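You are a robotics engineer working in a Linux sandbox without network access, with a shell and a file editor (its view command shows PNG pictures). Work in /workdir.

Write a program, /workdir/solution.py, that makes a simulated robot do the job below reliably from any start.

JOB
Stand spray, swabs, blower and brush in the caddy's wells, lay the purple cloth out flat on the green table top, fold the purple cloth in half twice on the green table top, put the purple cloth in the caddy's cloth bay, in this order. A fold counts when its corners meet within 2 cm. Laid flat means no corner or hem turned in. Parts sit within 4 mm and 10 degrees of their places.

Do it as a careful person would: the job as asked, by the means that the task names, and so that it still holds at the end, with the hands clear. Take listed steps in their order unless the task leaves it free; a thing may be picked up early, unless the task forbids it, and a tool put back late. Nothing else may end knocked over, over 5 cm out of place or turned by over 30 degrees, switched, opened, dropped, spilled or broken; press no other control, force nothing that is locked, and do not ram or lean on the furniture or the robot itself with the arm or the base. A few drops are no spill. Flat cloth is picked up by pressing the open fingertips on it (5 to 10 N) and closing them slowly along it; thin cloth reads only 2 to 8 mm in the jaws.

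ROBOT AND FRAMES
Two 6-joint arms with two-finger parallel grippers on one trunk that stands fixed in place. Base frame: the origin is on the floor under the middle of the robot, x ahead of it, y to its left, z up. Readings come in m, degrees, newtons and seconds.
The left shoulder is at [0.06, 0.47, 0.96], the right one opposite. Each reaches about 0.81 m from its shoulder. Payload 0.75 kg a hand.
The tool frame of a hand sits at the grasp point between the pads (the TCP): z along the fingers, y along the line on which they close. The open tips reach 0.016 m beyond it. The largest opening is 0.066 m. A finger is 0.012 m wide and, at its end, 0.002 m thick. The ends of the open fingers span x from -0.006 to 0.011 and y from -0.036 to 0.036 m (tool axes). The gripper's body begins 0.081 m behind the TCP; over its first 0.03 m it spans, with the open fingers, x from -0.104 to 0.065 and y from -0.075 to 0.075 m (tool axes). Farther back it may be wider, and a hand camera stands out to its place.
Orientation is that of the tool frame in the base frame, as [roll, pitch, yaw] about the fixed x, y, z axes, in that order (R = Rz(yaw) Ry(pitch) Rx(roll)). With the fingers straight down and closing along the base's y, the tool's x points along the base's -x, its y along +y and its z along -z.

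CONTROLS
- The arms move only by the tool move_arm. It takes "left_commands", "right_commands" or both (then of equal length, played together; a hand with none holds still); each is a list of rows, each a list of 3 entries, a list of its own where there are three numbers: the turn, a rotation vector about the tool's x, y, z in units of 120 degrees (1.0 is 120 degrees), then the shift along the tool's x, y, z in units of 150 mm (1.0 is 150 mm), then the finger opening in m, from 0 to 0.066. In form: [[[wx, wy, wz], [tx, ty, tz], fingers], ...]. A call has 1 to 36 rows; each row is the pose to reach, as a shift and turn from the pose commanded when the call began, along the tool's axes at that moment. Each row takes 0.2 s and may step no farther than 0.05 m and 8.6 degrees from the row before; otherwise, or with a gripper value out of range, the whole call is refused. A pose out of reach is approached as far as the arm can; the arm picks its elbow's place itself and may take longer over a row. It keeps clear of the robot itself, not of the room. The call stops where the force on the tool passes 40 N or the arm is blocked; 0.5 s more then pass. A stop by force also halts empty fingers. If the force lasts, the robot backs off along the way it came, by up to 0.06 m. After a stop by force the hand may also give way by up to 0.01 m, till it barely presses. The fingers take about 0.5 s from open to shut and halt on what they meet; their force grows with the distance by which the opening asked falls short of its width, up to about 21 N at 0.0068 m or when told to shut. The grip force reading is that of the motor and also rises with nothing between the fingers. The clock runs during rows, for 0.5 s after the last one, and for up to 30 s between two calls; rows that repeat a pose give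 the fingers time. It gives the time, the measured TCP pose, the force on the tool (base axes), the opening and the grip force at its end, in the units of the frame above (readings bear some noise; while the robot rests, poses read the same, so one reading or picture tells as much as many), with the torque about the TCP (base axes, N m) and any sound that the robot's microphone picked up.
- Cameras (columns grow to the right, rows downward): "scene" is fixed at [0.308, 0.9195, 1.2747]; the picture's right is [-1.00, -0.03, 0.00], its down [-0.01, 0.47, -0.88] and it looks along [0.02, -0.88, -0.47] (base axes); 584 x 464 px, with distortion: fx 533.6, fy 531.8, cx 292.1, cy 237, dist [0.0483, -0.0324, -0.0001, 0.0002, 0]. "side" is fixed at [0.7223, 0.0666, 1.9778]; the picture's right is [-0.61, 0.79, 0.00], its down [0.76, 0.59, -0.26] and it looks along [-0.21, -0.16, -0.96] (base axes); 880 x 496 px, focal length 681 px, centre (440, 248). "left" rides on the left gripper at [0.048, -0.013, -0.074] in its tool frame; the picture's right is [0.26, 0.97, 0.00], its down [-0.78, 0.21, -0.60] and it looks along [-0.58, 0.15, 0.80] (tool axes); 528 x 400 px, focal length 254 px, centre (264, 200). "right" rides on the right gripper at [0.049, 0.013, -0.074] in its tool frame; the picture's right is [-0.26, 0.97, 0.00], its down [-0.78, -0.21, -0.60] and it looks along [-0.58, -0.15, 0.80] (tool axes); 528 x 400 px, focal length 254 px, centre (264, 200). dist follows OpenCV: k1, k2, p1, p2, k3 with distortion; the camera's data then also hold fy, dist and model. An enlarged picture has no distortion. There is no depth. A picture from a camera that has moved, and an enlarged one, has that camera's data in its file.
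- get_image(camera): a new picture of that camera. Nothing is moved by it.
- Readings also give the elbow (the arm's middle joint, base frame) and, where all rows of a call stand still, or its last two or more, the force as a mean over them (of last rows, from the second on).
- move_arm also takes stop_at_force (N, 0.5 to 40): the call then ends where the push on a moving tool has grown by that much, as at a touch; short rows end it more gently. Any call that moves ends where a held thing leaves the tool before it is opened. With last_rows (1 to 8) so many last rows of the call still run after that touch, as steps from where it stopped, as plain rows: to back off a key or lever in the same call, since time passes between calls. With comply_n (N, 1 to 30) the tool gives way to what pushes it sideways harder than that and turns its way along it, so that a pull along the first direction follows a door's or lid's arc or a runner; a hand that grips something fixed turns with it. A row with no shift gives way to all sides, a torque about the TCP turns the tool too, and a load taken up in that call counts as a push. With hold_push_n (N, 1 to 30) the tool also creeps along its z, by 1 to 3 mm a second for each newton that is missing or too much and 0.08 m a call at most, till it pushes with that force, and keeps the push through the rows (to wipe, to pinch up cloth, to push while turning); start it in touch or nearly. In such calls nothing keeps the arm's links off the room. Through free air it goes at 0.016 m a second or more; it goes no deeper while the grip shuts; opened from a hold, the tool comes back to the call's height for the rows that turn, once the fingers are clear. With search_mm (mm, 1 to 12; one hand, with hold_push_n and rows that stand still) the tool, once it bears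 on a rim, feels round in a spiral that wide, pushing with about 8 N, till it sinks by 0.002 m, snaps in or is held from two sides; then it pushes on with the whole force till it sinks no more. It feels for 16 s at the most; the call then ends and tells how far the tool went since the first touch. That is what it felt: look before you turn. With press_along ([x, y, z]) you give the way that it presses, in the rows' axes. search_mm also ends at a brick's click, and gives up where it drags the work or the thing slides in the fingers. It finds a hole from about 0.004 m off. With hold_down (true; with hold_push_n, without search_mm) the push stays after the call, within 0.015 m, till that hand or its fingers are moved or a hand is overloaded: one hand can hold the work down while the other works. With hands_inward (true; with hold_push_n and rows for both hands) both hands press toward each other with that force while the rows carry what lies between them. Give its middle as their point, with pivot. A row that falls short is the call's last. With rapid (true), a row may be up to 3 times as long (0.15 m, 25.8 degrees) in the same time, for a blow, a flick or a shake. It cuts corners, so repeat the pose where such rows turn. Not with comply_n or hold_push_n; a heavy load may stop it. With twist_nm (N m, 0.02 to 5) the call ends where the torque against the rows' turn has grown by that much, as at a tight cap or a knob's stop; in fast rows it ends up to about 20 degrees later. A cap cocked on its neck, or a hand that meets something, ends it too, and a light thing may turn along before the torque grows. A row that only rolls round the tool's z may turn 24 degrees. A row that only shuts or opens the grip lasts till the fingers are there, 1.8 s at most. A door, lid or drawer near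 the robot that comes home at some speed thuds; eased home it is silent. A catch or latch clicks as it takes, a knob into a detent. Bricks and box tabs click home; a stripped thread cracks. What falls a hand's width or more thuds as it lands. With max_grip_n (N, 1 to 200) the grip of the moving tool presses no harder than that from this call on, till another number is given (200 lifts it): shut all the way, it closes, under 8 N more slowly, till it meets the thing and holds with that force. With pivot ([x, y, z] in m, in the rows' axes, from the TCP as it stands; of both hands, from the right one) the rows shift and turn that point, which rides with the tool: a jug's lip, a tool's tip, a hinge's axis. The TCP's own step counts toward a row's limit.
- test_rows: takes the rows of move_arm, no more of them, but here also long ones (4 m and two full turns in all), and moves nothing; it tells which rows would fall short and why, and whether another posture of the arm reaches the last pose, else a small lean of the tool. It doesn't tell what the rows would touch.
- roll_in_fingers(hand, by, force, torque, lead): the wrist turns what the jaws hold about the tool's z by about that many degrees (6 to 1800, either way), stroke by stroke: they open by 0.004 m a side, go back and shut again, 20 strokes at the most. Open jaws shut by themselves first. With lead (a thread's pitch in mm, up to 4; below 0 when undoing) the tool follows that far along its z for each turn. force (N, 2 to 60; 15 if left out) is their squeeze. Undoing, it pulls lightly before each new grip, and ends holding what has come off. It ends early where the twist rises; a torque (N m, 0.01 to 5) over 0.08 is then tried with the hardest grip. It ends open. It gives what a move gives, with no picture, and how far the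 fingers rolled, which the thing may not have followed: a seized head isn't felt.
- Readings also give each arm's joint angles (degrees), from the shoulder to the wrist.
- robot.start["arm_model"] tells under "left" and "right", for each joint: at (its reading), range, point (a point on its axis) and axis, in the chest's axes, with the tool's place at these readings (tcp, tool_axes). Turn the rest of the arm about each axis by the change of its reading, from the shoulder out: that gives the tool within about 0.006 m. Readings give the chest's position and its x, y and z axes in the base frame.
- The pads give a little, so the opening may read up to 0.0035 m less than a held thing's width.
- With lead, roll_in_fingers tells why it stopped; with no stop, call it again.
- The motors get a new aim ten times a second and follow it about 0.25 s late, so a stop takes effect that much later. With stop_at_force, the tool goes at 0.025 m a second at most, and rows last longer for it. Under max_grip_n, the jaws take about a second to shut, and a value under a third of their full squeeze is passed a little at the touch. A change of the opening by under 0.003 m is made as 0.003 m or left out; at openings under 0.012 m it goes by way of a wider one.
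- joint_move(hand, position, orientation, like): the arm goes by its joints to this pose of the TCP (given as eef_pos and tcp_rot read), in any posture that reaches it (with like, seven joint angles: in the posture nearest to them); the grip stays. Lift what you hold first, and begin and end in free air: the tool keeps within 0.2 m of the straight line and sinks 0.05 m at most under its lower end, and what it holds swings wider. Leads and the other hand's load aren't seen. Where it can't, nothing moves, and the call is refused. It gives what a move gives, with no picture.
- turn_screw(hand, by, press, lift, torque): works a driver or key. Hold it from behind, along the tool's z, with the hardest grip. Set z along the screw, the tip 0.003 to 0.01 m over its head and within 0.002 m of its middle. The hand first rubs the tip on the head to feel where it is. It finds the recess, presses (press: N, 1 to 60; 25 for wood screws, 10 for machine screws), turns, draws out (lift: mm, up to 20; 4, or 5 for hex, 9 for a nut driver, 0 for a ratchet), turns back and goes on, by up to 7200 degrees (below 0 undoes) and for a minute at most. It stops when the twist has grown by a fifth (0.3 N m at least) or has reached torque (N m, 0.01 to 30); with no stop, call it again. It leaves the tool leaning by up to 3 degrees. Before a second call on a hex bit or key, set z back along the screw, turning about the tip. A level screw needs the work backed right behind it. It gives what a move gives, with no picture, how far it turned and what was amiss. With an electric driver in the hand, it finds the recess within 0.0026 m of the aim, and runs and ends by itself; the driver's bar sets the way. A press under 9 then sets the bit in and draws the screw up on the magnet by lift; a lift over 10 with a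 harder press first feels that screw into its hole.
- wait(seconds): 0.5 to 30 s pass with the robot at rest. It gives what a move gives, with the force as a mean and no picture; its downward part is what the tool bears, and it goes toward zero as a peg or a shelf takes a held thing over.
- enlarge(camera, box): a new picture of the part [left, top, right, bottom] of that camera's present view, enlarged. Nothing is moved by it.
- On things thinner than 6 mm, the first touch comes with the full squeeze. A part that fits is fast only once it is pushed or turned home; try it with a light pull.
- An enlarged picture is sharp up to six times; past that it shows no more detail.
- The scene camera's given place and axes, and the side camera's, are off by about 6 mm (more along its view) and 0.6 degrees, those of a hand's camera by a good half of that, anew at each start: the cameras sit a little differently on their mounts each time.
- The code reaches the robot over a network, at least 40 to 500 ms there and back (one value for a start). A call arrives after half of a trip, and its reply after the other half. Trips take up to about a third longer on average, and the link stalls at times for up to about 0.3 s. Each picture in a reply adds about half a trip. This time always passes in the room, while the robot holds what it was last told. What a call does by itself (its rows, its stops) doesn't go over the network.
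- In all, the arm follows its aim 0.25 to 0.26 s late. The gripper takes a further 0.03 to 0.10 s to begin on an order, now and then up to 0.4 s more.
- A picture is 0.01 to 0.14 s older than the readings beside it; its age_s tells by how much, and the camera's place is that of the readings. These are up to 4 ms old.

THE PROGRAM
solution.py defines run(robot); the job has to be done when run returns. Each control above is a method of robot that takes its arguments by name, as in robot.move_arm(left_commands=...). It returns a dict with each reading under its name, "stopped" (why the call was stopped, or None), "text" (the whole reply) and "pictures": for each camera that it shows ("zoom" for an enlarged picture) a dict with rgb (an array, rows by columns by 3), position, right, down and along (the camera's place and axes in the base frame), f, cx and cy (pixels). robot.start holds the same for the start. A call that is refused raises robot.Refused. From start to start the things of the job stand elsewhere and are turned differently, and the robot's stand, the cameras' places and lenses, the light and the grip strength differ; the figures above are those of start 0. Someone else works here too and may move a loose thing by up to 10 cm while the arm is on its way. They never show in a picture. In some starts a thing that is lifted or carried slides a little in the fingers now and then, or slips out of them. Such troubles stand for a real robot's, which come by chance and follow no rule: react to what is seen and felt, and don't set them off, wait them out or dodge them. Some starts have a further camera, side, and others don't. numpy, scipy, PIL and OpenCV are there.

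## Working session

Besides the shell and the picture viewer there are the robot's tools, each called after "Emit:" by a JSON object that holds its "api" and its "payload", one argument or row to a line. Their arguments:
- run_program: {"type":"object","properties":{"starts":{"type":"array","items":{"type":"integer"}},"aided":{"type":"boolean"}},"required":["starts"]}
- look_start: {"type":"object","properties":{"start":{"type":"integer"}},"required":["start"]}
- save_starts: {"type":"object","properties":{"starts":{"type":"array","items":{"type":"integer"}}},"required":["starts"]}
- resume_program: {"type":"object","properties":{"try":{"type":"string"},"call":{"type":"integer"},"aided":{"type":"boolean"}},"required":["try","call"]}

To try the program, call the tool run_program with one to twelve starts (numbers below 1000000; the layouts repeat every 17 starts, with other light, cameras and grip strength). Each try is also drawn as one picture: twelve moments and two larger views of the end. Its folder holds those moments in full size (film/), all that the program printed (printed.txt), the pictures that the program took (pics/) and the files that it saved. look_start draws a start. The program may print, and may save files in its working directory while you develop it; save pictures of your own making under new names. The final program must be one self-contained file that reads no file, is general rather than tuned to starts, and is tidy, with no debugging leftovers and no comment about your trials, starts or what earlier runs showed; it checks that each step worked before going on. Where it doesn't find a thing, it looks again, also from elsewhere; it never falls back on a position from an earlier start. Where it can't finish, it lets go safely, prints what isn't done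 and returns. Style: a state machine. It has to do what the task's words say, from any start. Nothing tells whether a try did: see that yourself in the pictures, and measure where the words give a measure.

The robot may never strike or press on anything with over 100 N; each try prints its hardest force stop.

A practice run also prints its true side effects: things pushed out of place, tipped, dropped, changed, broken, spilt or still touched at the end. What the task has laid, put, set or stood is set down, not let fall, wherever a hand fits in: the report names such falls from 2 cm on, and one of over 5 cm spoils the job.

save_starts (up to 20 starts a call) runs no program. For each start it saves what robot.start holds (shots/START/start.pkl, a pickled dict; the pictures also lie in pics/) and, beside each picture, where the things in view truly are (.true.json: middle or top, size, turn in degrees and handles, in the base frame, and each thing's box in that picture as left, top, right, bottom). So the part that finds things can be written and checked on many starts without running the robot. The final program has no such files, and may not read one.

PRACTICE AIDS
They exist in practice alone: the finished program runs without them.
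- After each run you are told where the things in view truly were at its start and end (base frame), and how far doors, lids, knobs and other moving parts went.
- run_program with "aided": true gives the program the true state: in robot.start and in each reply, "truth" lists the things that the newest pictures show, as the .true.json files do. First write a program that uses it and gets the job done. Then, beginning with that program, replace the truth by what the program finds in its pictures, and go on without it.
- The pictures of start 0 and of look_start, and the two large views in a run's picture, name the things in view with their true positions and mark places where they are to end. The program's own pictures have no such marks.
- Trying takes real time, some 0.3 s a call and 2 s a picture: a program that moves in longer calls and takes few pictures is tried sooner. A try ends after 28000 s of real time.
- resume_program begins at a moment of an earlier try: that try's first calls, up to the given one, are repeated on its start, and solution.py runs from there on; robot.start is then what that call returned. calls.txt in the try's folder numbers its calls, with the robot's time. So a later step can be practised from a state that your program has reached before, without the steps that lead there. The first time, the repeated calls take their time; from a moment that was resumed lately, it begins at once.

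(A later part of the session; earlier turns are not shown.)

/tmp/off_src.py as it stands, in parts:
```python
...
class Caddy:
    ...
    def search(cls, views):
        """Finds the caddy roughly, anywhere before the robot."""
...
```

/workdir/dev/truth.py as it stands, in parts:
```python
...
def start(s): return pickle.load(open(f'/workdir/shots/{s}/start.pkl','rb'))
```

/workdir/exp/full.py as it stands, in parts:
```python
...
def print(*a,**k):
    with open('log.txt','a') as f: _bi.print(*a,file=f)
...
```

View /workdir/dev/m.png

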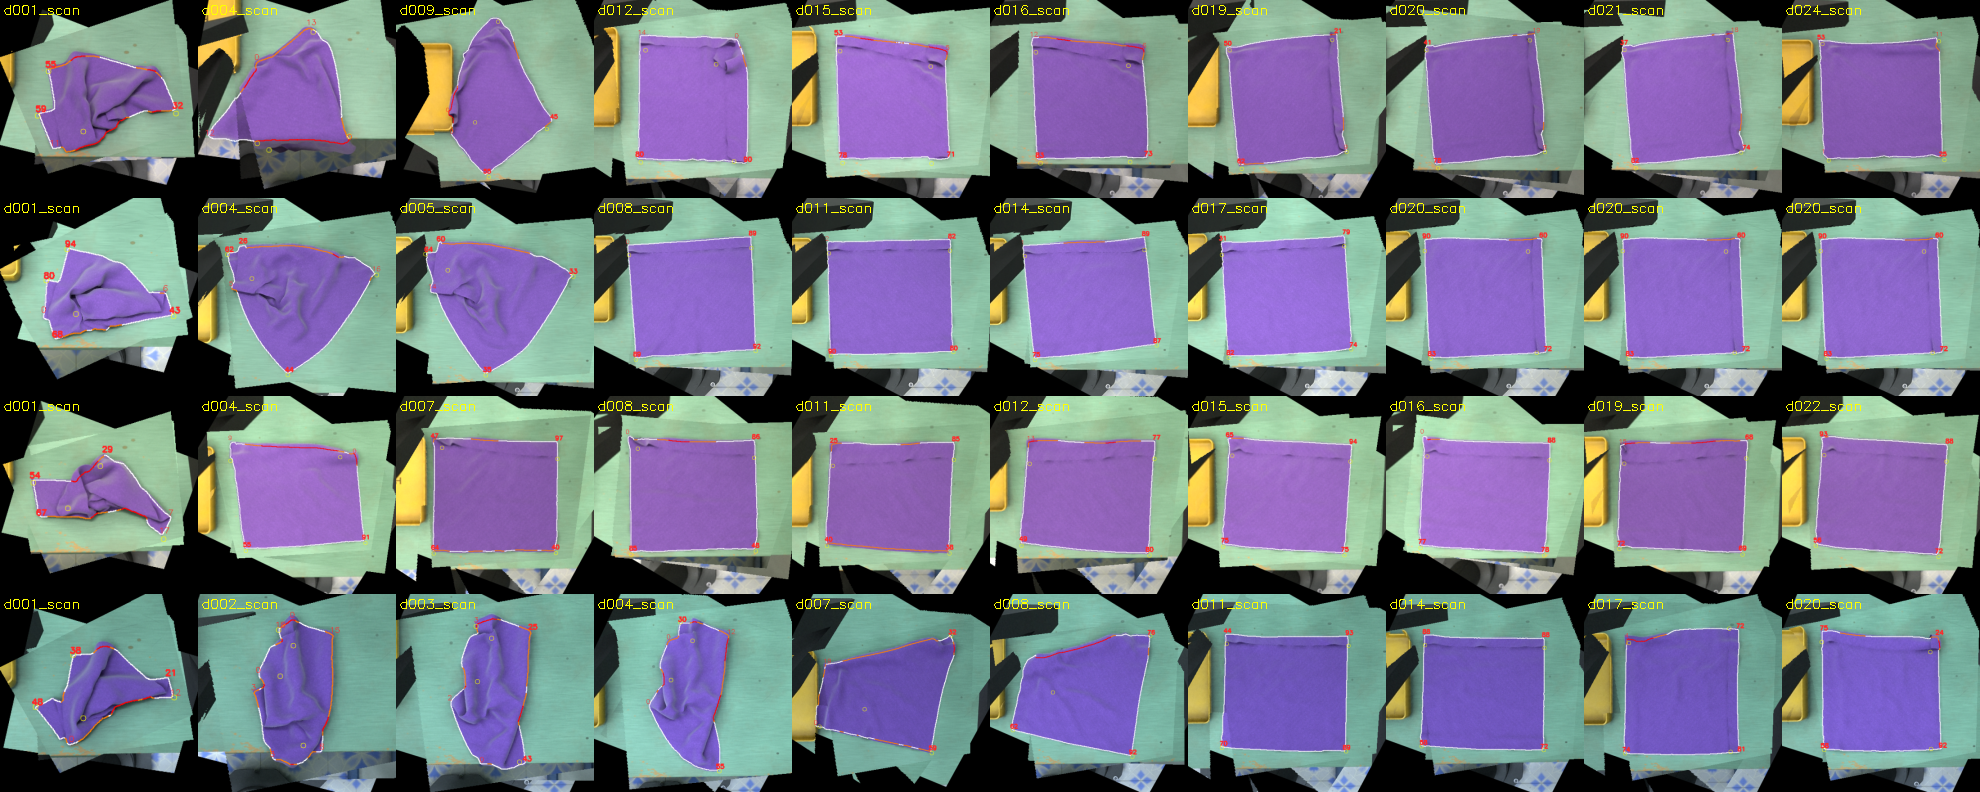

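```bash
cd /workdir && for s in 11 3 7 9 0; do echo "== $s"; awk '/^fold/{f=1} f' runs/051_start$s/log.txt | grep "snap\|pinch\|scan d" | sed 's/, /,/g; s/{.*//' | python3 -c "
import sys,re,ast
for l in sys.stdin:
    m=re.search(r'\[\[.*\]\]',l)
    if m and 'snap' in l:
        a=ast.literal_eval(m.group(0)); l=l[:m.start()]+str([[round(x*1e3),round(y*1e3),round(z*1e3-740)] for x,y,z in a]).replace(' ','')+'\n'
    print(l,end='')
"; done
```

```text
== 11
   pinch left [ 0.46  -0.027] yaw -88 lean 20 0.0016
   pinch right [ 0.468 -0.304] yaw -88 lean 0 0.0022
  snap 5 up [[451,-11,21],[452,-316,23],[459,-332,20],[454,-16,22]]
  snap 6 down [[306,-167,2],[613,-154,2],[626,-150,1],[308,-165,1]]
   scan d007 area 0.51  open 0.5 [[304,-166,2],[611,-150,2],[624,-147,1],[306,-163,1]]
   pinch right [ 0.468 -0.132] yaw 92 lean 10 0.0033
   pinch left [ 0.463 -0.023] yaw 92 lean 30 0.0031
  snap 8 up [[444,-164,35],[472,-157,43],[467,-162,29],[444,-161,33]]
  snap 9 down [[296,-159,3],[344,-153,1],[296,-157,1],[296,-158,2]]
   scan d010 area 0.26  open 0.25 [[296,-157,3],[342,-150,1],[294,-155,1],[295,-156,2]]
   pinch right [ 0.445 -0.136] yaw 91 lean 12 0.0029
   pinch left [ 0.442 -0.027] yaw 93 lean 31 0.003
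  snap 11 up [[406,-159,37],[424,-152,46],[420,-157,21],[410,-148,24]]
  snap 12 down [[436,43,7],[446,45,5],[427,46,5],[425,54,7]]
   scan d013 area 0.26  open 0.26 [[433,46,7],[443,48,5],[424,49,5],[423,57,7]]
== 3
   pinch left [ 0.461 -0.023] yaw -89 lean 20 0.0017
   pinch right [ 0.466 -0.297] yaw -89 lean 0 0.0017
  snap 14 up [[467,-327,22],[458,-12,16],[456,-12,17],[462,-322,20]]
  snap 15 down [[625,-147,1],[308,-166,1],[309,-167,2],[617,-161,2]]
   scan d016 area 0.51  open 0.5 [[623,-144,1],[306,-164,1],[307,-165,2],[616,-158,2]]
   pinch right [ 0.466 -0.136] yaw -86 lean 10 0.0025
   pinch left [ 0.459 -0.025] yaw -86 lean 30 0.008
  snap 17 up [[460,-153,8],[444,-165,36],[441,-170,39],[453,-178,41]]
  snap 18 down [[285,-156,4],[307,-165,2],[309,-167,4],[317,-181,2]]
   scan d019 area 0.29  open 0.28 [[283,-154,4],[305,-163,2],[307,-165,5],[315,-179,2]]
   pinch right [ 0.448 -0.139] yaw 93 lean 31 0.0087
   pinch left [ 0.439 -0.028] yaw -83 lean 31 0.0023
  snap 20 up [[420,-115,1],[428,-121,9],[427,-152,36],[437,-160,18]]
  snap 21 down [[395,97,35],[408,93,21],[431,60,6],[425,41,6]]
   scan d022 area 0.31  open 0.3 [[393,99,35],[405,95,21],[428,62,6],[422,43,6]]
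== 7
   scan d006 area 0.98  open 0.95 [[280,11,1],[241,-291,1],[543,-342,5],[583,-40,4]]
   pinch left [ 0.422 -0.034] yaw -96 lean 20 0.0016
   pinch right [ 0.396 -0.303] yaw -96 lean 0 0.0019
  snap 7 up [[421,6,36],[378,-298,27],[388,-326,29],[429,-21,12]]
  snap 8 down [[255,-158,1],[563,-155,4],[591,-139,4],[279,-179,1]]
   scan d009 area 0.51  open 0.51 [[257,-161,1],[564,-161,4],[593,-146,4],[280,-183,1]]
   pinch right [ 0.422 -0.143] yaw 92 lean 30 0.0026
   pinch left [ 0.418 -0.034] yaw -88 lean 30 0.0066
  snap 10 up [[410,-153,23],[433,-156,56],[424,-150,28],[418,-168,37]]
  snap 11 down [[241,-165,1],[327,-131,1],[253,-161,1],[258,-181,1]]
   scan d012 area 0.27  open 0.27 [[242,-169,1],[328,-135,1],[254,-165,1],[258,-185,1]]
   pinch right [ 0.393 -0.147] yaw -88 lean 12 0.003
   pinch left [ 0.389 -0.036] yaw -86 lean 31 0.0021
  snap 13 up [[377,-157,23],[418,-153,66],[393,-148,19],[391,-171,40]]
  snap 14 down [[367,48,5],[399,43,5],[369,58,6],[388,32,5]]
   scan d015 area 0.27  open 0.27 [[369,44,5],[401,38,5],[371,53,6],[389,27,5]]
== 9
   scan d022 area 1.00  open 0.98 [[287,-49,1],[269,-362,0],[576,-377,10],[596,-71,1]]
   pinch left [ 0.446 -0.077] yaw -94 lean 37 0.002
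   pinch right [ 0.427 -0.356] yaw -94 lean 0 0.002
  snap 23 up [[440,-58,23],[417,-370,19],[428,-375,26],[441,-64,23]]
  snap 24 down [[305,-219,2],[619,-213,1],[623,-195,1],[309,-218,1]]
   scan d025 area 0.51  open 0.5 [[304,-219,2],[618,-213,1],[622,-195,1],[308,-218,1]]
   pinch right [ 0.464 -0.193] yaw -87 lean 0 0.0025
   pinch left [ 0.458 -0.083] yaw -87 lean 37 0.0023
  snap 26 up [[447,-205,36],[461,-214,37],[462,-178,12],[449,-202,35]]
== 0
   scan d027 area 0.98  open 0.94 [[344,-334,1],[649,-314,6],[636,-9,11],[337,-29,1]]
   pinch left [ 0.494 -0.026] yaw -88 lean 30 0.0019
   pinch right [ 0.506 -0.306] yaw -88 lean 0 0.0019
  snap 28 up [[491,-321,24],[508,-316,28],[498,-6,22],[488,-16,19]]
  snap 29 down [[672,-156,1],[668,-142,1],[356,-160,4],[365,-165,2]]
```

```bash
cd /workdir && python3 - <<'E'
import cv2,numpy as np,glob
ims=[]
for s in (11,3,7,9):
    row=[]
    for f in sorted(glob.glob('runs/051_start%d/d*_up.png'%s))[:3]:
        im=cv2.imread(f); row.append(cv2.resize(im[100:440,230:500],None,fx=1.15,fy=1.15,interpolation=cv2.INTER_CUBIC))
    while len(row)<3: row.append(row[0]*0)
    ims.append(np.hstack(row))
cv2.imwrite('dev/m.png',np.vstack([np.hstack(ims[:2]),np.hstack(ims[2:])]))
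E
```

```text
(no output)
```

View /workdir/dev/m.png

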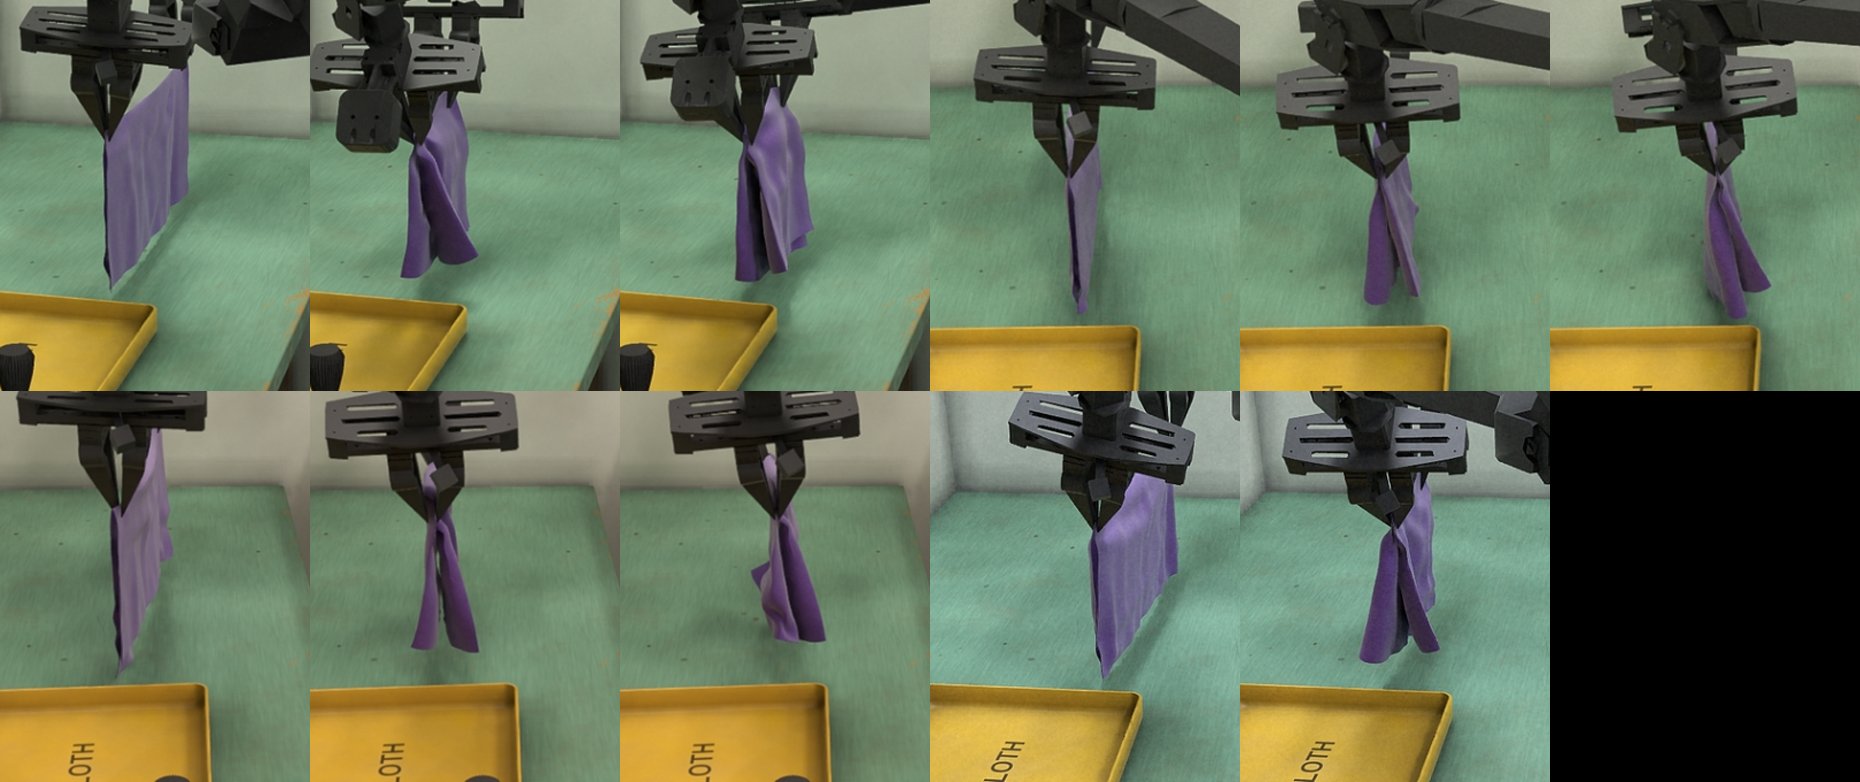

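```bash
cd /workdir && ls shots/14 shots/14/pics 2>/dev/null | head; python3 - <<'E'
import cv2,numpy as np,glob
a=cv2.imread(glob.glob('shots/14/pics/*side.png')[0]) if glob.glob('shots/14/pics/*side.png') else np.zeros((496,880,3),'u1')
b=cv2.imread(glob.glob('shots/14/pics/*scene.png')[0])
c=cv2.imread('runs/051_start0/d003_laid.png'); d=cv2.imread('runs/051_start14/d006_laid.png')
b=cv2.resize(b,None,fx=496/b.shape[0],fy=496/b.shape[0])
top=np.hstack([a,b]); bot=np.hstack([c,d,cv2.imread('runs/051_start14/d005_hang.png')]); bot=cv2.copyMakeBorder(bot,0,0,0,top.shape[1]-bot.shape[1],0)
cv2.imwrite('dev/m.png',np.vstack([top,bot]))
E
grep -n "" runs/051_start0/log.txt | sed -n '/laid False short 0.132 t 298/,+4p' | cut -c1-300; grep -B12 "arm was blocked" runs/051_start14/log.txt | head -14 | cut -c1-200;  grep -B6 "arm was blocked" runs/051_start7/log.txt | head -8 | cut -c1-200
```

```text
shots/14:
pics
start.pkl

shots/14/pics:
000_left.json
000_left.png
000_left.true.json
000_right.json
000_right.png
103:   laid False short 0.132 t 298.6
104:trouble: the right hand did not get where it was sent
105:recover  call 186 t 309.8 real 14.9
106:   !! move_arm stopped in row 4 (left hand): the force on the tool passed its limit at 40 N (the readings are from after the  []
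107:inspect  call 190 t 315.8 real 15.4
   seat 0 [ 0.3  0.3 60.2] 0.7 true [ 0  1 61] 1
   held 0.41 7 [2.2 0.3 4.9] [ 0.015 -0.001 -1.   ] 0.0204
   seat 0 [ 3.2 -1.4  9.5] 0.6 true [ 3 -1 11] 1
   held 0.4 8 [2.2 0.4 5. ] [ 0.014 -0.001 -1.   ] 0.0204
   seat 0 [1.2 0.4 5.6] 0.6 true [0 1 7] 1
   held 0.39 9 [2.2 0.4 5. ] [ 0.014 -0.001 -1.   ] 0.0204
   seat 0 [-0.2  0.1  5. ] 0.5 true [-2  1  6] 1
   pressed 24.7 -19.7 true [  0  -1 -18] 1
check_seat brush call 143 t 222.5 real 7.2
   seated? 0.49 [ 1.  -0.3 -4.8] 0.0 true [  0  -1 -18] 0
next_thing brush call 144 t 222.5 real 7.2
inspect  call 144 t 222.5 real 7.2
   !! move_arm stopped in row 23 (right hand): the arm was blocked (upper arm on something outside); the commanded pose is no []
trouble: the right hand was stopped on its way (stopped in row 23 (right hand): the arm was blocked (upper arm on something outside); the commanded pose is now the measured one)
   seat 0 [-0.5  0.4  5.9] 0.4 true [-2  1  7] 1
   pressed 25.8 -20.0 true [  0   1 -18] 0
check_seat brush call 180 t 301.5 real 9.0
   seated? 0.31 [ 0.2 -0.4 -0.4] 0.0 true [  0  -1 -18] 0
next_thing brush call 181 t 301.5 real 9.0
inspect  call 181 t 301.5 real 9.0
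   !! move_arm stopped in row 2 (right hand): the arm was blocked (upper arm on something outside); the commanded pose is now []
trouble: the right hand was stopped on its way (stopped in row 2 (right hand): the arm was blocked (upper arm on something outside); the commanded pose is now the measured one)
```

View /workdir/dev/m.png

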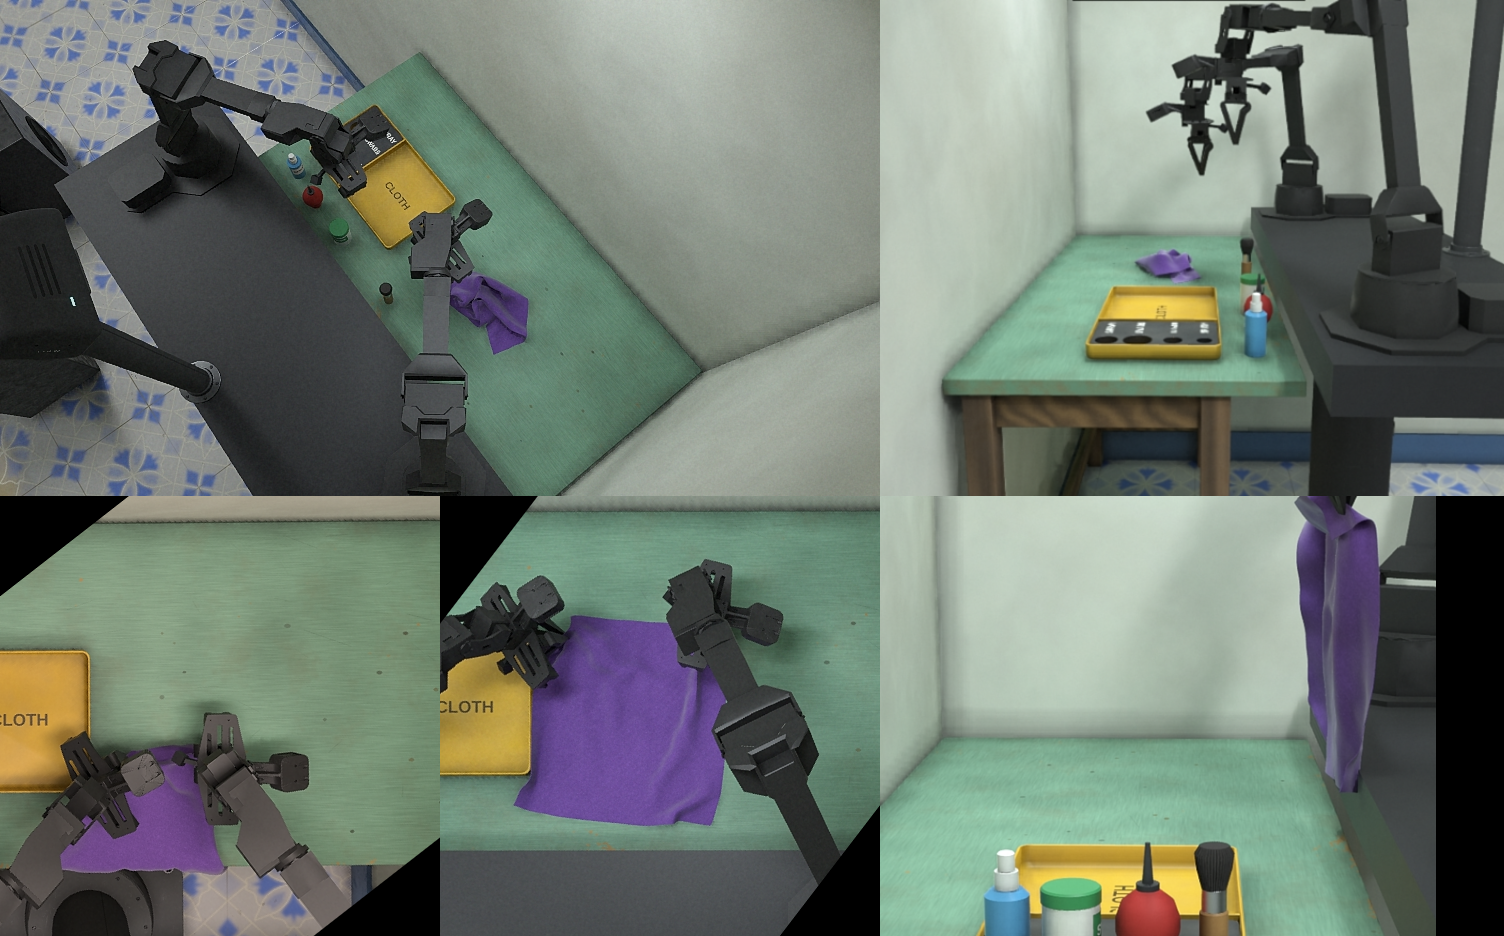

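```bash
cd /workdir && ls && wc -l src/*.py
```

```text
build.py
dev
exp
pics
runs
shots
solution.py
src
start0
states
   431 src/a_core.py
   226 src/b_caddy.py
   276 src/b_things.py
   185 src/c_survey.py
   360 src/d_stock.py
   128 src/dev.py
   242 src/e_clothsight.py
   274 src/f_cloth.py
   209 src/g_spread.py
   154 src/h_fold.py
   157 src/z_job.py
  2642 total
```

```bash
cd /workdir && cat src/a_core.py
```

```text
import collections
import copy
import functools
import itertools

import cv2
import numpy as np
from scipy import ndimage
from scipy.optimize import least_squares, minimize
from scipy.spatial.transform import Rotation

UP = np.array([0.0, 0.0, 1.0])
FINGERS_DOWN = np.diag([-1.0, 1.0, -1.0])
OPEN = 0.066
TIP = np.array([0.003, 0.0, 0.016])     # midway between the fingertips, tool frame
HANDS = ("left", "right")


class Trouble(Exception):
    """A step did not work."""


class GiveUp(Exception):
    """The job cannot be finished."""


# ------------------------------------------------------------------ geometry

def unit(v):
    v = np.asarray(v, float)
    return v / max(np.linalg.norm(v), 1e-12)


def norm(v):
    return float(np.linalg.norm(v))


def at(xy, z):
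    return np.array([xy[0], xy[1], z], float)


def heading(v):
    return float(np.degrees(np.arctan2(v[1], v[0])))


def direction(degrees):
    return np.array([np.cos(np.radians(degrees)), np.sin(np.radians(degrees))])


def wrap(degrees, period=360.0):
    return (degrees + period / 2) % period - period / 2


def turn(rotvec):
    return cv2.Rodrigues(np.asarray(rotvec, float).reshape(3))[0]


def rotvec_of(matrix):
    return Rotation.from_matrix(matrix).as_rotvec()


def swing(a, b):
    """The least turn that takes direction a to direction b."""
    return turn(unit(np.cross(a, b)) * np.arccos(np.clip(unit(a) @ unit(b), -1, 1)))


def spin(degrees):
    return turn(UP * np.radians(degrees))


def hand_axes(yaw, lean=0.0, toward=None):
    """Fingers down, the camera facing `yaw`; then the fingers lean by `lean` toward a heading."""
    way = direction(yaw if toward is None else toward)
    return turn(np.radians(lean) * np.array([way[1], -way[0], 0.0])) @ spin(yaw) @ FINGERS_DOWN


def lean_and_yaw(axes):
    """Splits a hand's orientation into its lean (a level rotation vector) and its yaw."""
    lean = unit(np.cross(-UP, axes[:, 2])) * np.arccos(np.clip(-axes[2, 2], -1, 1))
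    return lean, heading((turn(-lean) @ axes @ FINGERS_DOWN)[:, 0])


def steeper(axes, most):
    """The axes, leaning by no more than so many degrees."""
    lean, yaw = lean_and_yaw(axes)
    return turn(unit(lean) * min(norm(lean), np.radians(most))) @ hand_axes(yaw)


class Pose:
    def __init__(self, p, R):
        self.p, self.R = np.array(p, float), np.array(R, float)

    def __matmul__(self, other):
        return Pose(self.p + self.R @ other.p, self.R @ other.R)

    def inverse(self):
        return Pose(-self.R.T @ self.p, self.R.T)

    def point(self, local):
        return self.p + np.asarray(local) @ self.R.T

    def local(self, point):
        return (np.asarray(point) - self.p) @ self.R

    def shifted(self, by):
        return Pose(self.p + by, self.R)

    @property
    def tip(self):
        return self.point(TIP)


def tip_pose(tip, axes):
    return Pose(np.asarray(tip) - axes @ TIP, axes)


class View:
    """A picture with the pose of the camera that took it."""

    def __init__(self, picture):
        self.rgb = np.asarray(picture["rgb"])
        u, _, v = np.linalg.svd(np.array([picture[k] for k in ("right", "down", "along")], float).T)
        self.pose = Pose(picture["position"], u @ v)
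        self.f = float(picture["f"])
        self.centre = np.array([picture["cx"], picture["cy"]]) - 0.5
        self.hidden = np.zeros(self.rgb.shape[:2], bool)
        self.paints = None

    def placed(self, pose):
        other = copy.copy(self)
        other.pose = pose
        return other

    def nudged(self, x):
        return self.placed(Pose(self.pose.p + x[:3], turn(x[3:6]) @ self.pose.R))

    def project(self, points):
        d = self.pose.local(points)
        return self.centre + self.f * d[..., :2] / np.maximum(d[..., 2:], 1e-3)

    def rays(self, pixels):
        d = (np.asarray(pixels, float) - self.centre) / self.f
        return np.concatenate([d, np.ones(d.shape[:-1] + (1,))], -1) @ self.pose.R.T

    def on_plane(self, pixels, z):
        d = self.rays(pixels)
        return self.pose.p + d * (z - self.pose.p[2]) / np.minimum(d[..., 2:], -1e-3)

    def sample(self, image, points, outside=0.0):
        q = np.clip(self.project(points), -1e4, 1e4).astype(np.float32)
        return cv2.remap(np.asarray(image, np.float32), q[..., 0], q[..., 1], cv2.INTER_LINEAR,
                         borderValue=outside)


def shares(rgb, blur=0.8):
    """The red, green and blue share of every pixel, and its brightness."""
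    f = cv2.GaussianBlur(rgb.astype(np.float32), (0, 0), blur)
    total = f.sum(2) + 9
    return (f[..., 0] + 3) / total, (f[..., 1] + 3) / total, (f[..., 2] + 3) / total, f.max(2)


def is_green(rgb):
    r, g, b, _ = shares(rgb)
    return (g - r > 0.035) & (g - b > 0.015)


def is_yellow(rgb):
    r, g, b, _ = shares(rgb)
    return (r - b > 0.16) & (g > 0.6 * r) & (r > g) & (g - b > 0.1)


class Probes:
    """Short lines in a picture, across the points of a model's outline."""

    def __init__(self, view, points, tangents, inward, reach):
        self.q = view.project(points)
        self.t = view.project(points + 1e-4 * tangents) - self.q
        self.t /= np.maximum(np.linalg.norm(self.t, axis=1, keepdims=True), 1e-9)
        n = np.c_[-self.t[:, 1], self.t[:, 0]]
        self.normals = n * np.sign(((view.project(points + 1e-4 * inward) - self.q) * n).sum(1))[:, None]
        self.s = np.arange(-reach - 2, reach + 2.01, 0.5)
        self.free = self.read(np.float32(view.hidden), 0, 1).max(1) == 0

    def read(self, image, aside=0, outside=0, way=cv2.INTER_LINEAR):
        where = (self.q + aside * self.t)[:, None] + self.s[:, None] * self.normals[:, None]
        where = np.clip(where, -1e4, 1e4).astype(np.float32)
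        return cv2.remap(image, where[..., 0], where[..., 1], way, borderValue=outside)

    def slope(self, image):
        """How the image rises inward along each line, per pixel."""
        profile = sum(self.read(image, aside) for aside in (-1, 0, 1)) / 3
        return 2 * ndimage.gaussian_filter1d(profile, 1.4, axis=1, order=1)

    def edges(self, strength, least, weight=1.0):
        """Which lines have a peak of strength, and the pixels of these peaks."""
        k, i = np.arange(len(self.q)), np.clip(3 + (strength * weight)[:, 3:-3].argmax(1), 4, len(self.s) - 5)
        a, b, c = strength[k, i - 1], strength[k, i], strength[k, i + 1]
        offset = self.s[i] + 0.5 * np.clip(0.5 * (a - c) / np.minimum(a - 2 * b + c, -1e-6), -1, 1)
        return self.free & (b > least) & (b >= a) & (b >= c), self.q + offset[:, None] * self.normals


# ------------------------------------------------------------------ the arms

class Arm:
    """Kinematics of one arm, with the errors of its joints and of its camera's mount."""

    LENGTH, HAND = 0.601, 0.2
    # one sigma of: six joint offsets, the give of four joints under weight, camera shift and turn
    SPREAD = np.r_[[0.025] * 6, 0.003, 0.005, 0.012, 0.012, [0.004] * 3, [0.006] * 3]

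    def __init__(self, name, start):
        model = start["arm_model"][name]
        self.name = name
        self.moving = [i for i, (low, high) in enumerate(model["range"]) if high > low]
        chest = Pose(start["chest position"], np.eye(3))
        self.axes = np.array([unit(model["axis"][i]) for i in self.moving])
        self.points = chest.point([model["point"][i] for i in self.moving])
        self.rest = np.radians(model["at"])[self.moving]
        self.limits = np.radians(model["range"])[self.moving]
        u, _, v = np.linalg.svd(np.array(model["tool_axes"]).T)
        self.tool = Pose(chest.point(model["tcp"]), u @ v)
        self.shoulder = self.points[1]
        self.errors = np.zeros(len(self.SPREAD))
        self.note(start)
        self.aim = self.read
        self.pressed = False    # after pressing, the command lies some way beyond the aim
        self.opening = OPEN
        self.mount = self.read.inverse() @ View(start["pictures"][name]).pose

    def note(self, reply):
        self.q = np.radians(reply[self.name + "_joint angles"])[self.moving]
        self.read = Pose(reply[self.name + "_eef_pos"],
                         Rotation.from_euler("xyz", reply[self.name + "_tcp_rot"], degrees=True).as_matrix())
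        self.width = reply[self.name + "_gripper_width"]
        self.squeeze = reply[self.name + "_finger_force"]
        self.force = np.array(reply[self.name + "_ft_force"])

    def chain(self, q):
        """The joints' axes and points and the tool's pose at these angles."""
        R, t, axes, points = np.eye(3), np.zeros(3), [], []
        for axis, point, angle in zip(self.axes, self.points, q - self.rest):
            axes.append(R @ axis)
            points.append(R @ point + t)
            step = turn(axis * angle)
            t, R = t + R @ (point - step @ point), R @ step
        return np.array(axes), np.array(points), Pose(t, R) @ self.tool

    def weight_torques(self, q):
        axes, points, tool = self.chain(q)
        masses = [(0.8, (points[1] + points[2]) / 2, 1), (0.7, (points[2] + points[4]) / 2, 2),
                  (0.8, tool.point([0, 0, -0.12]), 4)]
        return np.array([sum(-9.81 * m * ((c[1] - p[1]) * a[0] - (c[0] - p[0]) * a[1])
                             for m, c, last in masses if j <= last)
                         for j, (a, p) in enumerate(zip(axes, points)) if 1 <= j <= 4])

    def joint_errors(self, q, errors):
        return errors[:6] + np.r_[0, errors[6:10] * self.weight_torques(q), 0]

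    def correction(self, q, errors=None):
        """The motion that takes the tool from where it is read to where it is."""
        errors = self.errors if errors is None else errors
        return self.chain(q + self.joint_errors(q, errors))[2] @ self.chain(q)[2].inverse()

    def camera(self, q, read_camera, errors=None):
        errors = self.errors if errors is None else errors
        return self.correction(q, errors) @ read_camera @ Pose(errors[10:13], turn(errors[13:16]))

    @property
    def pose(self):
        return self.correction(self.q) @ self.read

    def bearing(self, point):
        return heading(np.asarray(point)[:2] - self.shoulder[:2])

    def solve(self, pose, seed=None):
        """The joint readings at which the tool truly has this pose, or None."""
        if seed is None:
            q = self.rest.copy()
            q[0] += np.radians(wrap(self.bearing(pose.p) - self.bearing(self.tool.p))) * self.axes[0, 2]
            yaw = wrap(lean_and_yaw(pose.R)[1] - self.bearing(pose.p))
            q[5] = np.radians(yaw) * np.sign(self.axes[5, 2])
        else:
            q = seed + self.joint_errors(seed, self.errors)
        for _ in range(40):
            axes, points, tool = self.chain(q)
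            miss = np.r_[pose.p - tool.p, 0.2 * rotvec_of(pose.R @ tool.R.T)]
            if norm(miss) < 2e-5:
                return q - self.joint_errors(q, self.errors)
            jacobian = np.c_[np.cross(axes, tool.p - points), 0.2 * axes].T
            step = np.linalg.solve(jacobian.T @ jacobian + 2e-5 * np.eye(6), jacobian.T @ miss)
            q = q + step * min(1.0, 0.4 / norm(step))
        return None

    def spans(self, pose):
        return norm(pose.point([0, 0, -self.HAND]) - self.shoulder) <= self.LENGTH

    def reaches(self, pose, margin):
        q = self.solve(pose) if self.spans(pose) else None
        slack = np.radians(margin)
        return q is not None and bool(np.all((q > self.limits[:, 0] + slack) & (q < self.limits[:, 1] - slack)))

    def between(self, a, b, share):
        """The pose part of the way from a to b; the wrist never turns through its stops."""
        (lean_a, yaw_a), (lean_b, yaw_b) = lean_and_yaw(a.R), lean_and_yaw(b.R)
        yaw_a = self.bearing(a.p) + wrap(yaw_a - self.bearing(a.p))
        yaw_b = self.bearing(b.p) + wrap(yaw_b - self.bearing(b.p))
        R = turn(lean_a + share * (lean_b - lean_a)) @ spin(yaw_a + share * (yaw_b - yaw_a)) @ FINGERS_DOWN
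        return self.drawn_in(tip_pose(a.tip + share * (b.tip - a.tip), R))

    def drawn_in(self, pose):
        """The pose, or the nearest one at the same height that the arm is long enough for."""
        wrist = pose.point([0, 0, -self.HAND]) - self.shoulder
        spare = np.sqrt(max(self.LENGTH ** 2 - wrist[2] ** 2, 0.01)) - norm(wrist[:2])
        return pose.shifted(at(min(spare, 0) * unit(wrist[:2]), 0))

    def steps_needed(self, a, b, step, degrees):
        marks = [self.between(a, b, s).R for s in np.linspace(0, 1, 5)]
        angle = 4 * max(np.degrees(norm(rotvec_of(m.T @ n))) for m, n in zip(marks, marks[1:]))
        return int(np.ceil(max(norm(b.p - a.p) / step, angle / degrees, 1e-6)))


class Rig:
    """Moves the hands and takes pictures, in true coordinates."""

    def __init__(self, robot):
        self.robot, self.start = robot, robot.start
        self.arms = {name: Arm(name, robot.start) for name in HANDS}
        self.reply = robot.start

    def note(self, reply):
        self.reply = reply
        for arm in self.arms.values():
            arm.note(reply)
        return reply

    def send(self, rows, **options):
        """One call. rows: for each hand a list of (pose as read, finger opening). Returns why it stopped, if it did."""
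        commands = {}
        for name, line in rows.items():
            aim = self.arms[name].aim
            commands[name + "_commands"] = [
                [(np.degrees(rotvec_of(aim.R.T @ pose.R)) / 120).tolist(), (aim.local(pose.p) / 0.15).tolist(),
                 float(np.clip(opening, 0, OPEN))] for pose, opening in line]
        try:
            reply = self.note(self.robot.move_arm(**commands, **options))
        except self.robot.Refused as refusal:
            raise Trouble(f"a move was refused ({refusal})")
        stopped = reply["stopped"]
        for name, line in rows.items():
            arm = self.arms[name]
            arm.aim, arm.opening = line[-1]
            arm.pressed |= "hold_push_n" in options
            if not stopped and not arm.pressed and norm(arm.read.p - arm.aim.p) > 0.045:
                stopped = f"the {name} hand fell short"
                DEV.show("   !! short", arm.read.p, arm.aim.p, reply["text"][:300])  # DEV
        for name in rows if stopped else ():
            self.arms[name].aim = self.arms[name].read
        return stopped

    def follow(self, paths, step=0.04, openings=None, rest=0, **options):
        """Takes the hands through their waypoints together. Returns why it stopped, if it did."""
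        pace = 3 if options.get("rapid") else 1
        here = {name: self.aimed(name) for name in paths}
        seeds = {name: self.arms[name].q for name in paths}
        marks = [{name: self.arms[name].aim for name in paths}]
        for leg in zip(*paths.values()):
            goals = dict(zip(paths, leg))
            count = max(self.arms[n].steps_needed(here[n], goals[n], step, 7.5 * pace) for n in paths)
            for i in range(1, count + 1):
                for name in paths:
                    arm = self.arms[name]
                    seeds[name] = arm.solve(arm.between(here[name], goals[name], i / count), seeds[name])
                    if seeds[name] is None or abs(seeds[name][5]) > arm.limits[5, 1]:
                        raise Trouble(f"the {name} hand's way leads out of its reach")
                poses = {name: self.arms[name].chain(seeds[name])[2] for name in paths}
                marks += self.short_steps(marks[-1], poses, pace)
            here = goals
        marks = marks[1:] + marks[-1:] * rest
        for first in range(0, len(marks), 36):
            stopped = self.send({name: [(mark[name], (openings or {}).get(name, self.arms[name].opening))
                                        for mark in marks[first:first + 36]] for name in paths}, **options)
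            if stopped:
                return stopped
        for arm in map(self.arms.get, paths):
            if arm.pressed:
                arm.aim, arm.pressed = arm.read, False
        return None

    @staticmethod
    def short_steps(a, b, pace):
        """Rows from the poses a to the poses b, none longer than a row may be."""
        turns = {name: rotvec_of(b[name].R @ a[name].R.T) for name in a}
        count = 1 + int(max(max(norm(b[n].p - a[n].p) / 0.049, norm(turns[n]) / 0.148) for n in a) / pace)
        return [{name: Pose(a[name].p + share * (b[name].p - a[name].p), turn(share * turns[name]) @ a[name].R)
                 for name in a} for share in np.arange(1, count + 1) / count]

    def aimed(self, name):
        arm = self.arms[name]
        return arm.correction(arm.q) @ arm.aim

    def go(self, name, *poses, opening=None, **options):
        return self.follow({name: poses}, openings=None if opening is None else {name: opening}, **options)

    def settle(self, name, pose, within=0.002, tries=3):
        """Corrects the hand until it rests at the pose."""
        arm = self.arms[name]
        for _ in range(tries):
            if norm(arm.pose.tip - pose.tip) < within and norm(rotvec_of(arm.pose.R.T @ pose.R)) < 0.012:
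                break
            arm.aim = arm.read
            self.go(name, pose)

    def set_fingers(self, openings, rows=1, **options):
        """Moves only the fingers, evenly over so many rows."""
        lines = {}
        for name, opening in openings.items():
            arm = self.arms[name]
            lines[name] = [(arm.aim, w) for w in np.linspace(arm.opening, opening, rows + 1)[1:]]
        return self.send(lines, **options)

    def look(self, camera, box=None):
        if box is None:
            view = View(self.robot.get_image(camera=camera)["pictures"][camera])
        else:
            view = View(self.robot.enlarge(camera=camera, box=[int(v) for v in box])["pictures"]["zoom"])
        if camera in self.arms:
            arm = self.arms[camera]
            view.arm, view.q, view.read, view.width = arm, arm.q, view.pose, arm.width
            view.pose = arm.camera(arm.q, view.read)
            view.hand = view.pose @ (arm.mount @ Pose(arm.errors[10:13], turn(arm.errors[13:16]))).inverse()
        return view
```

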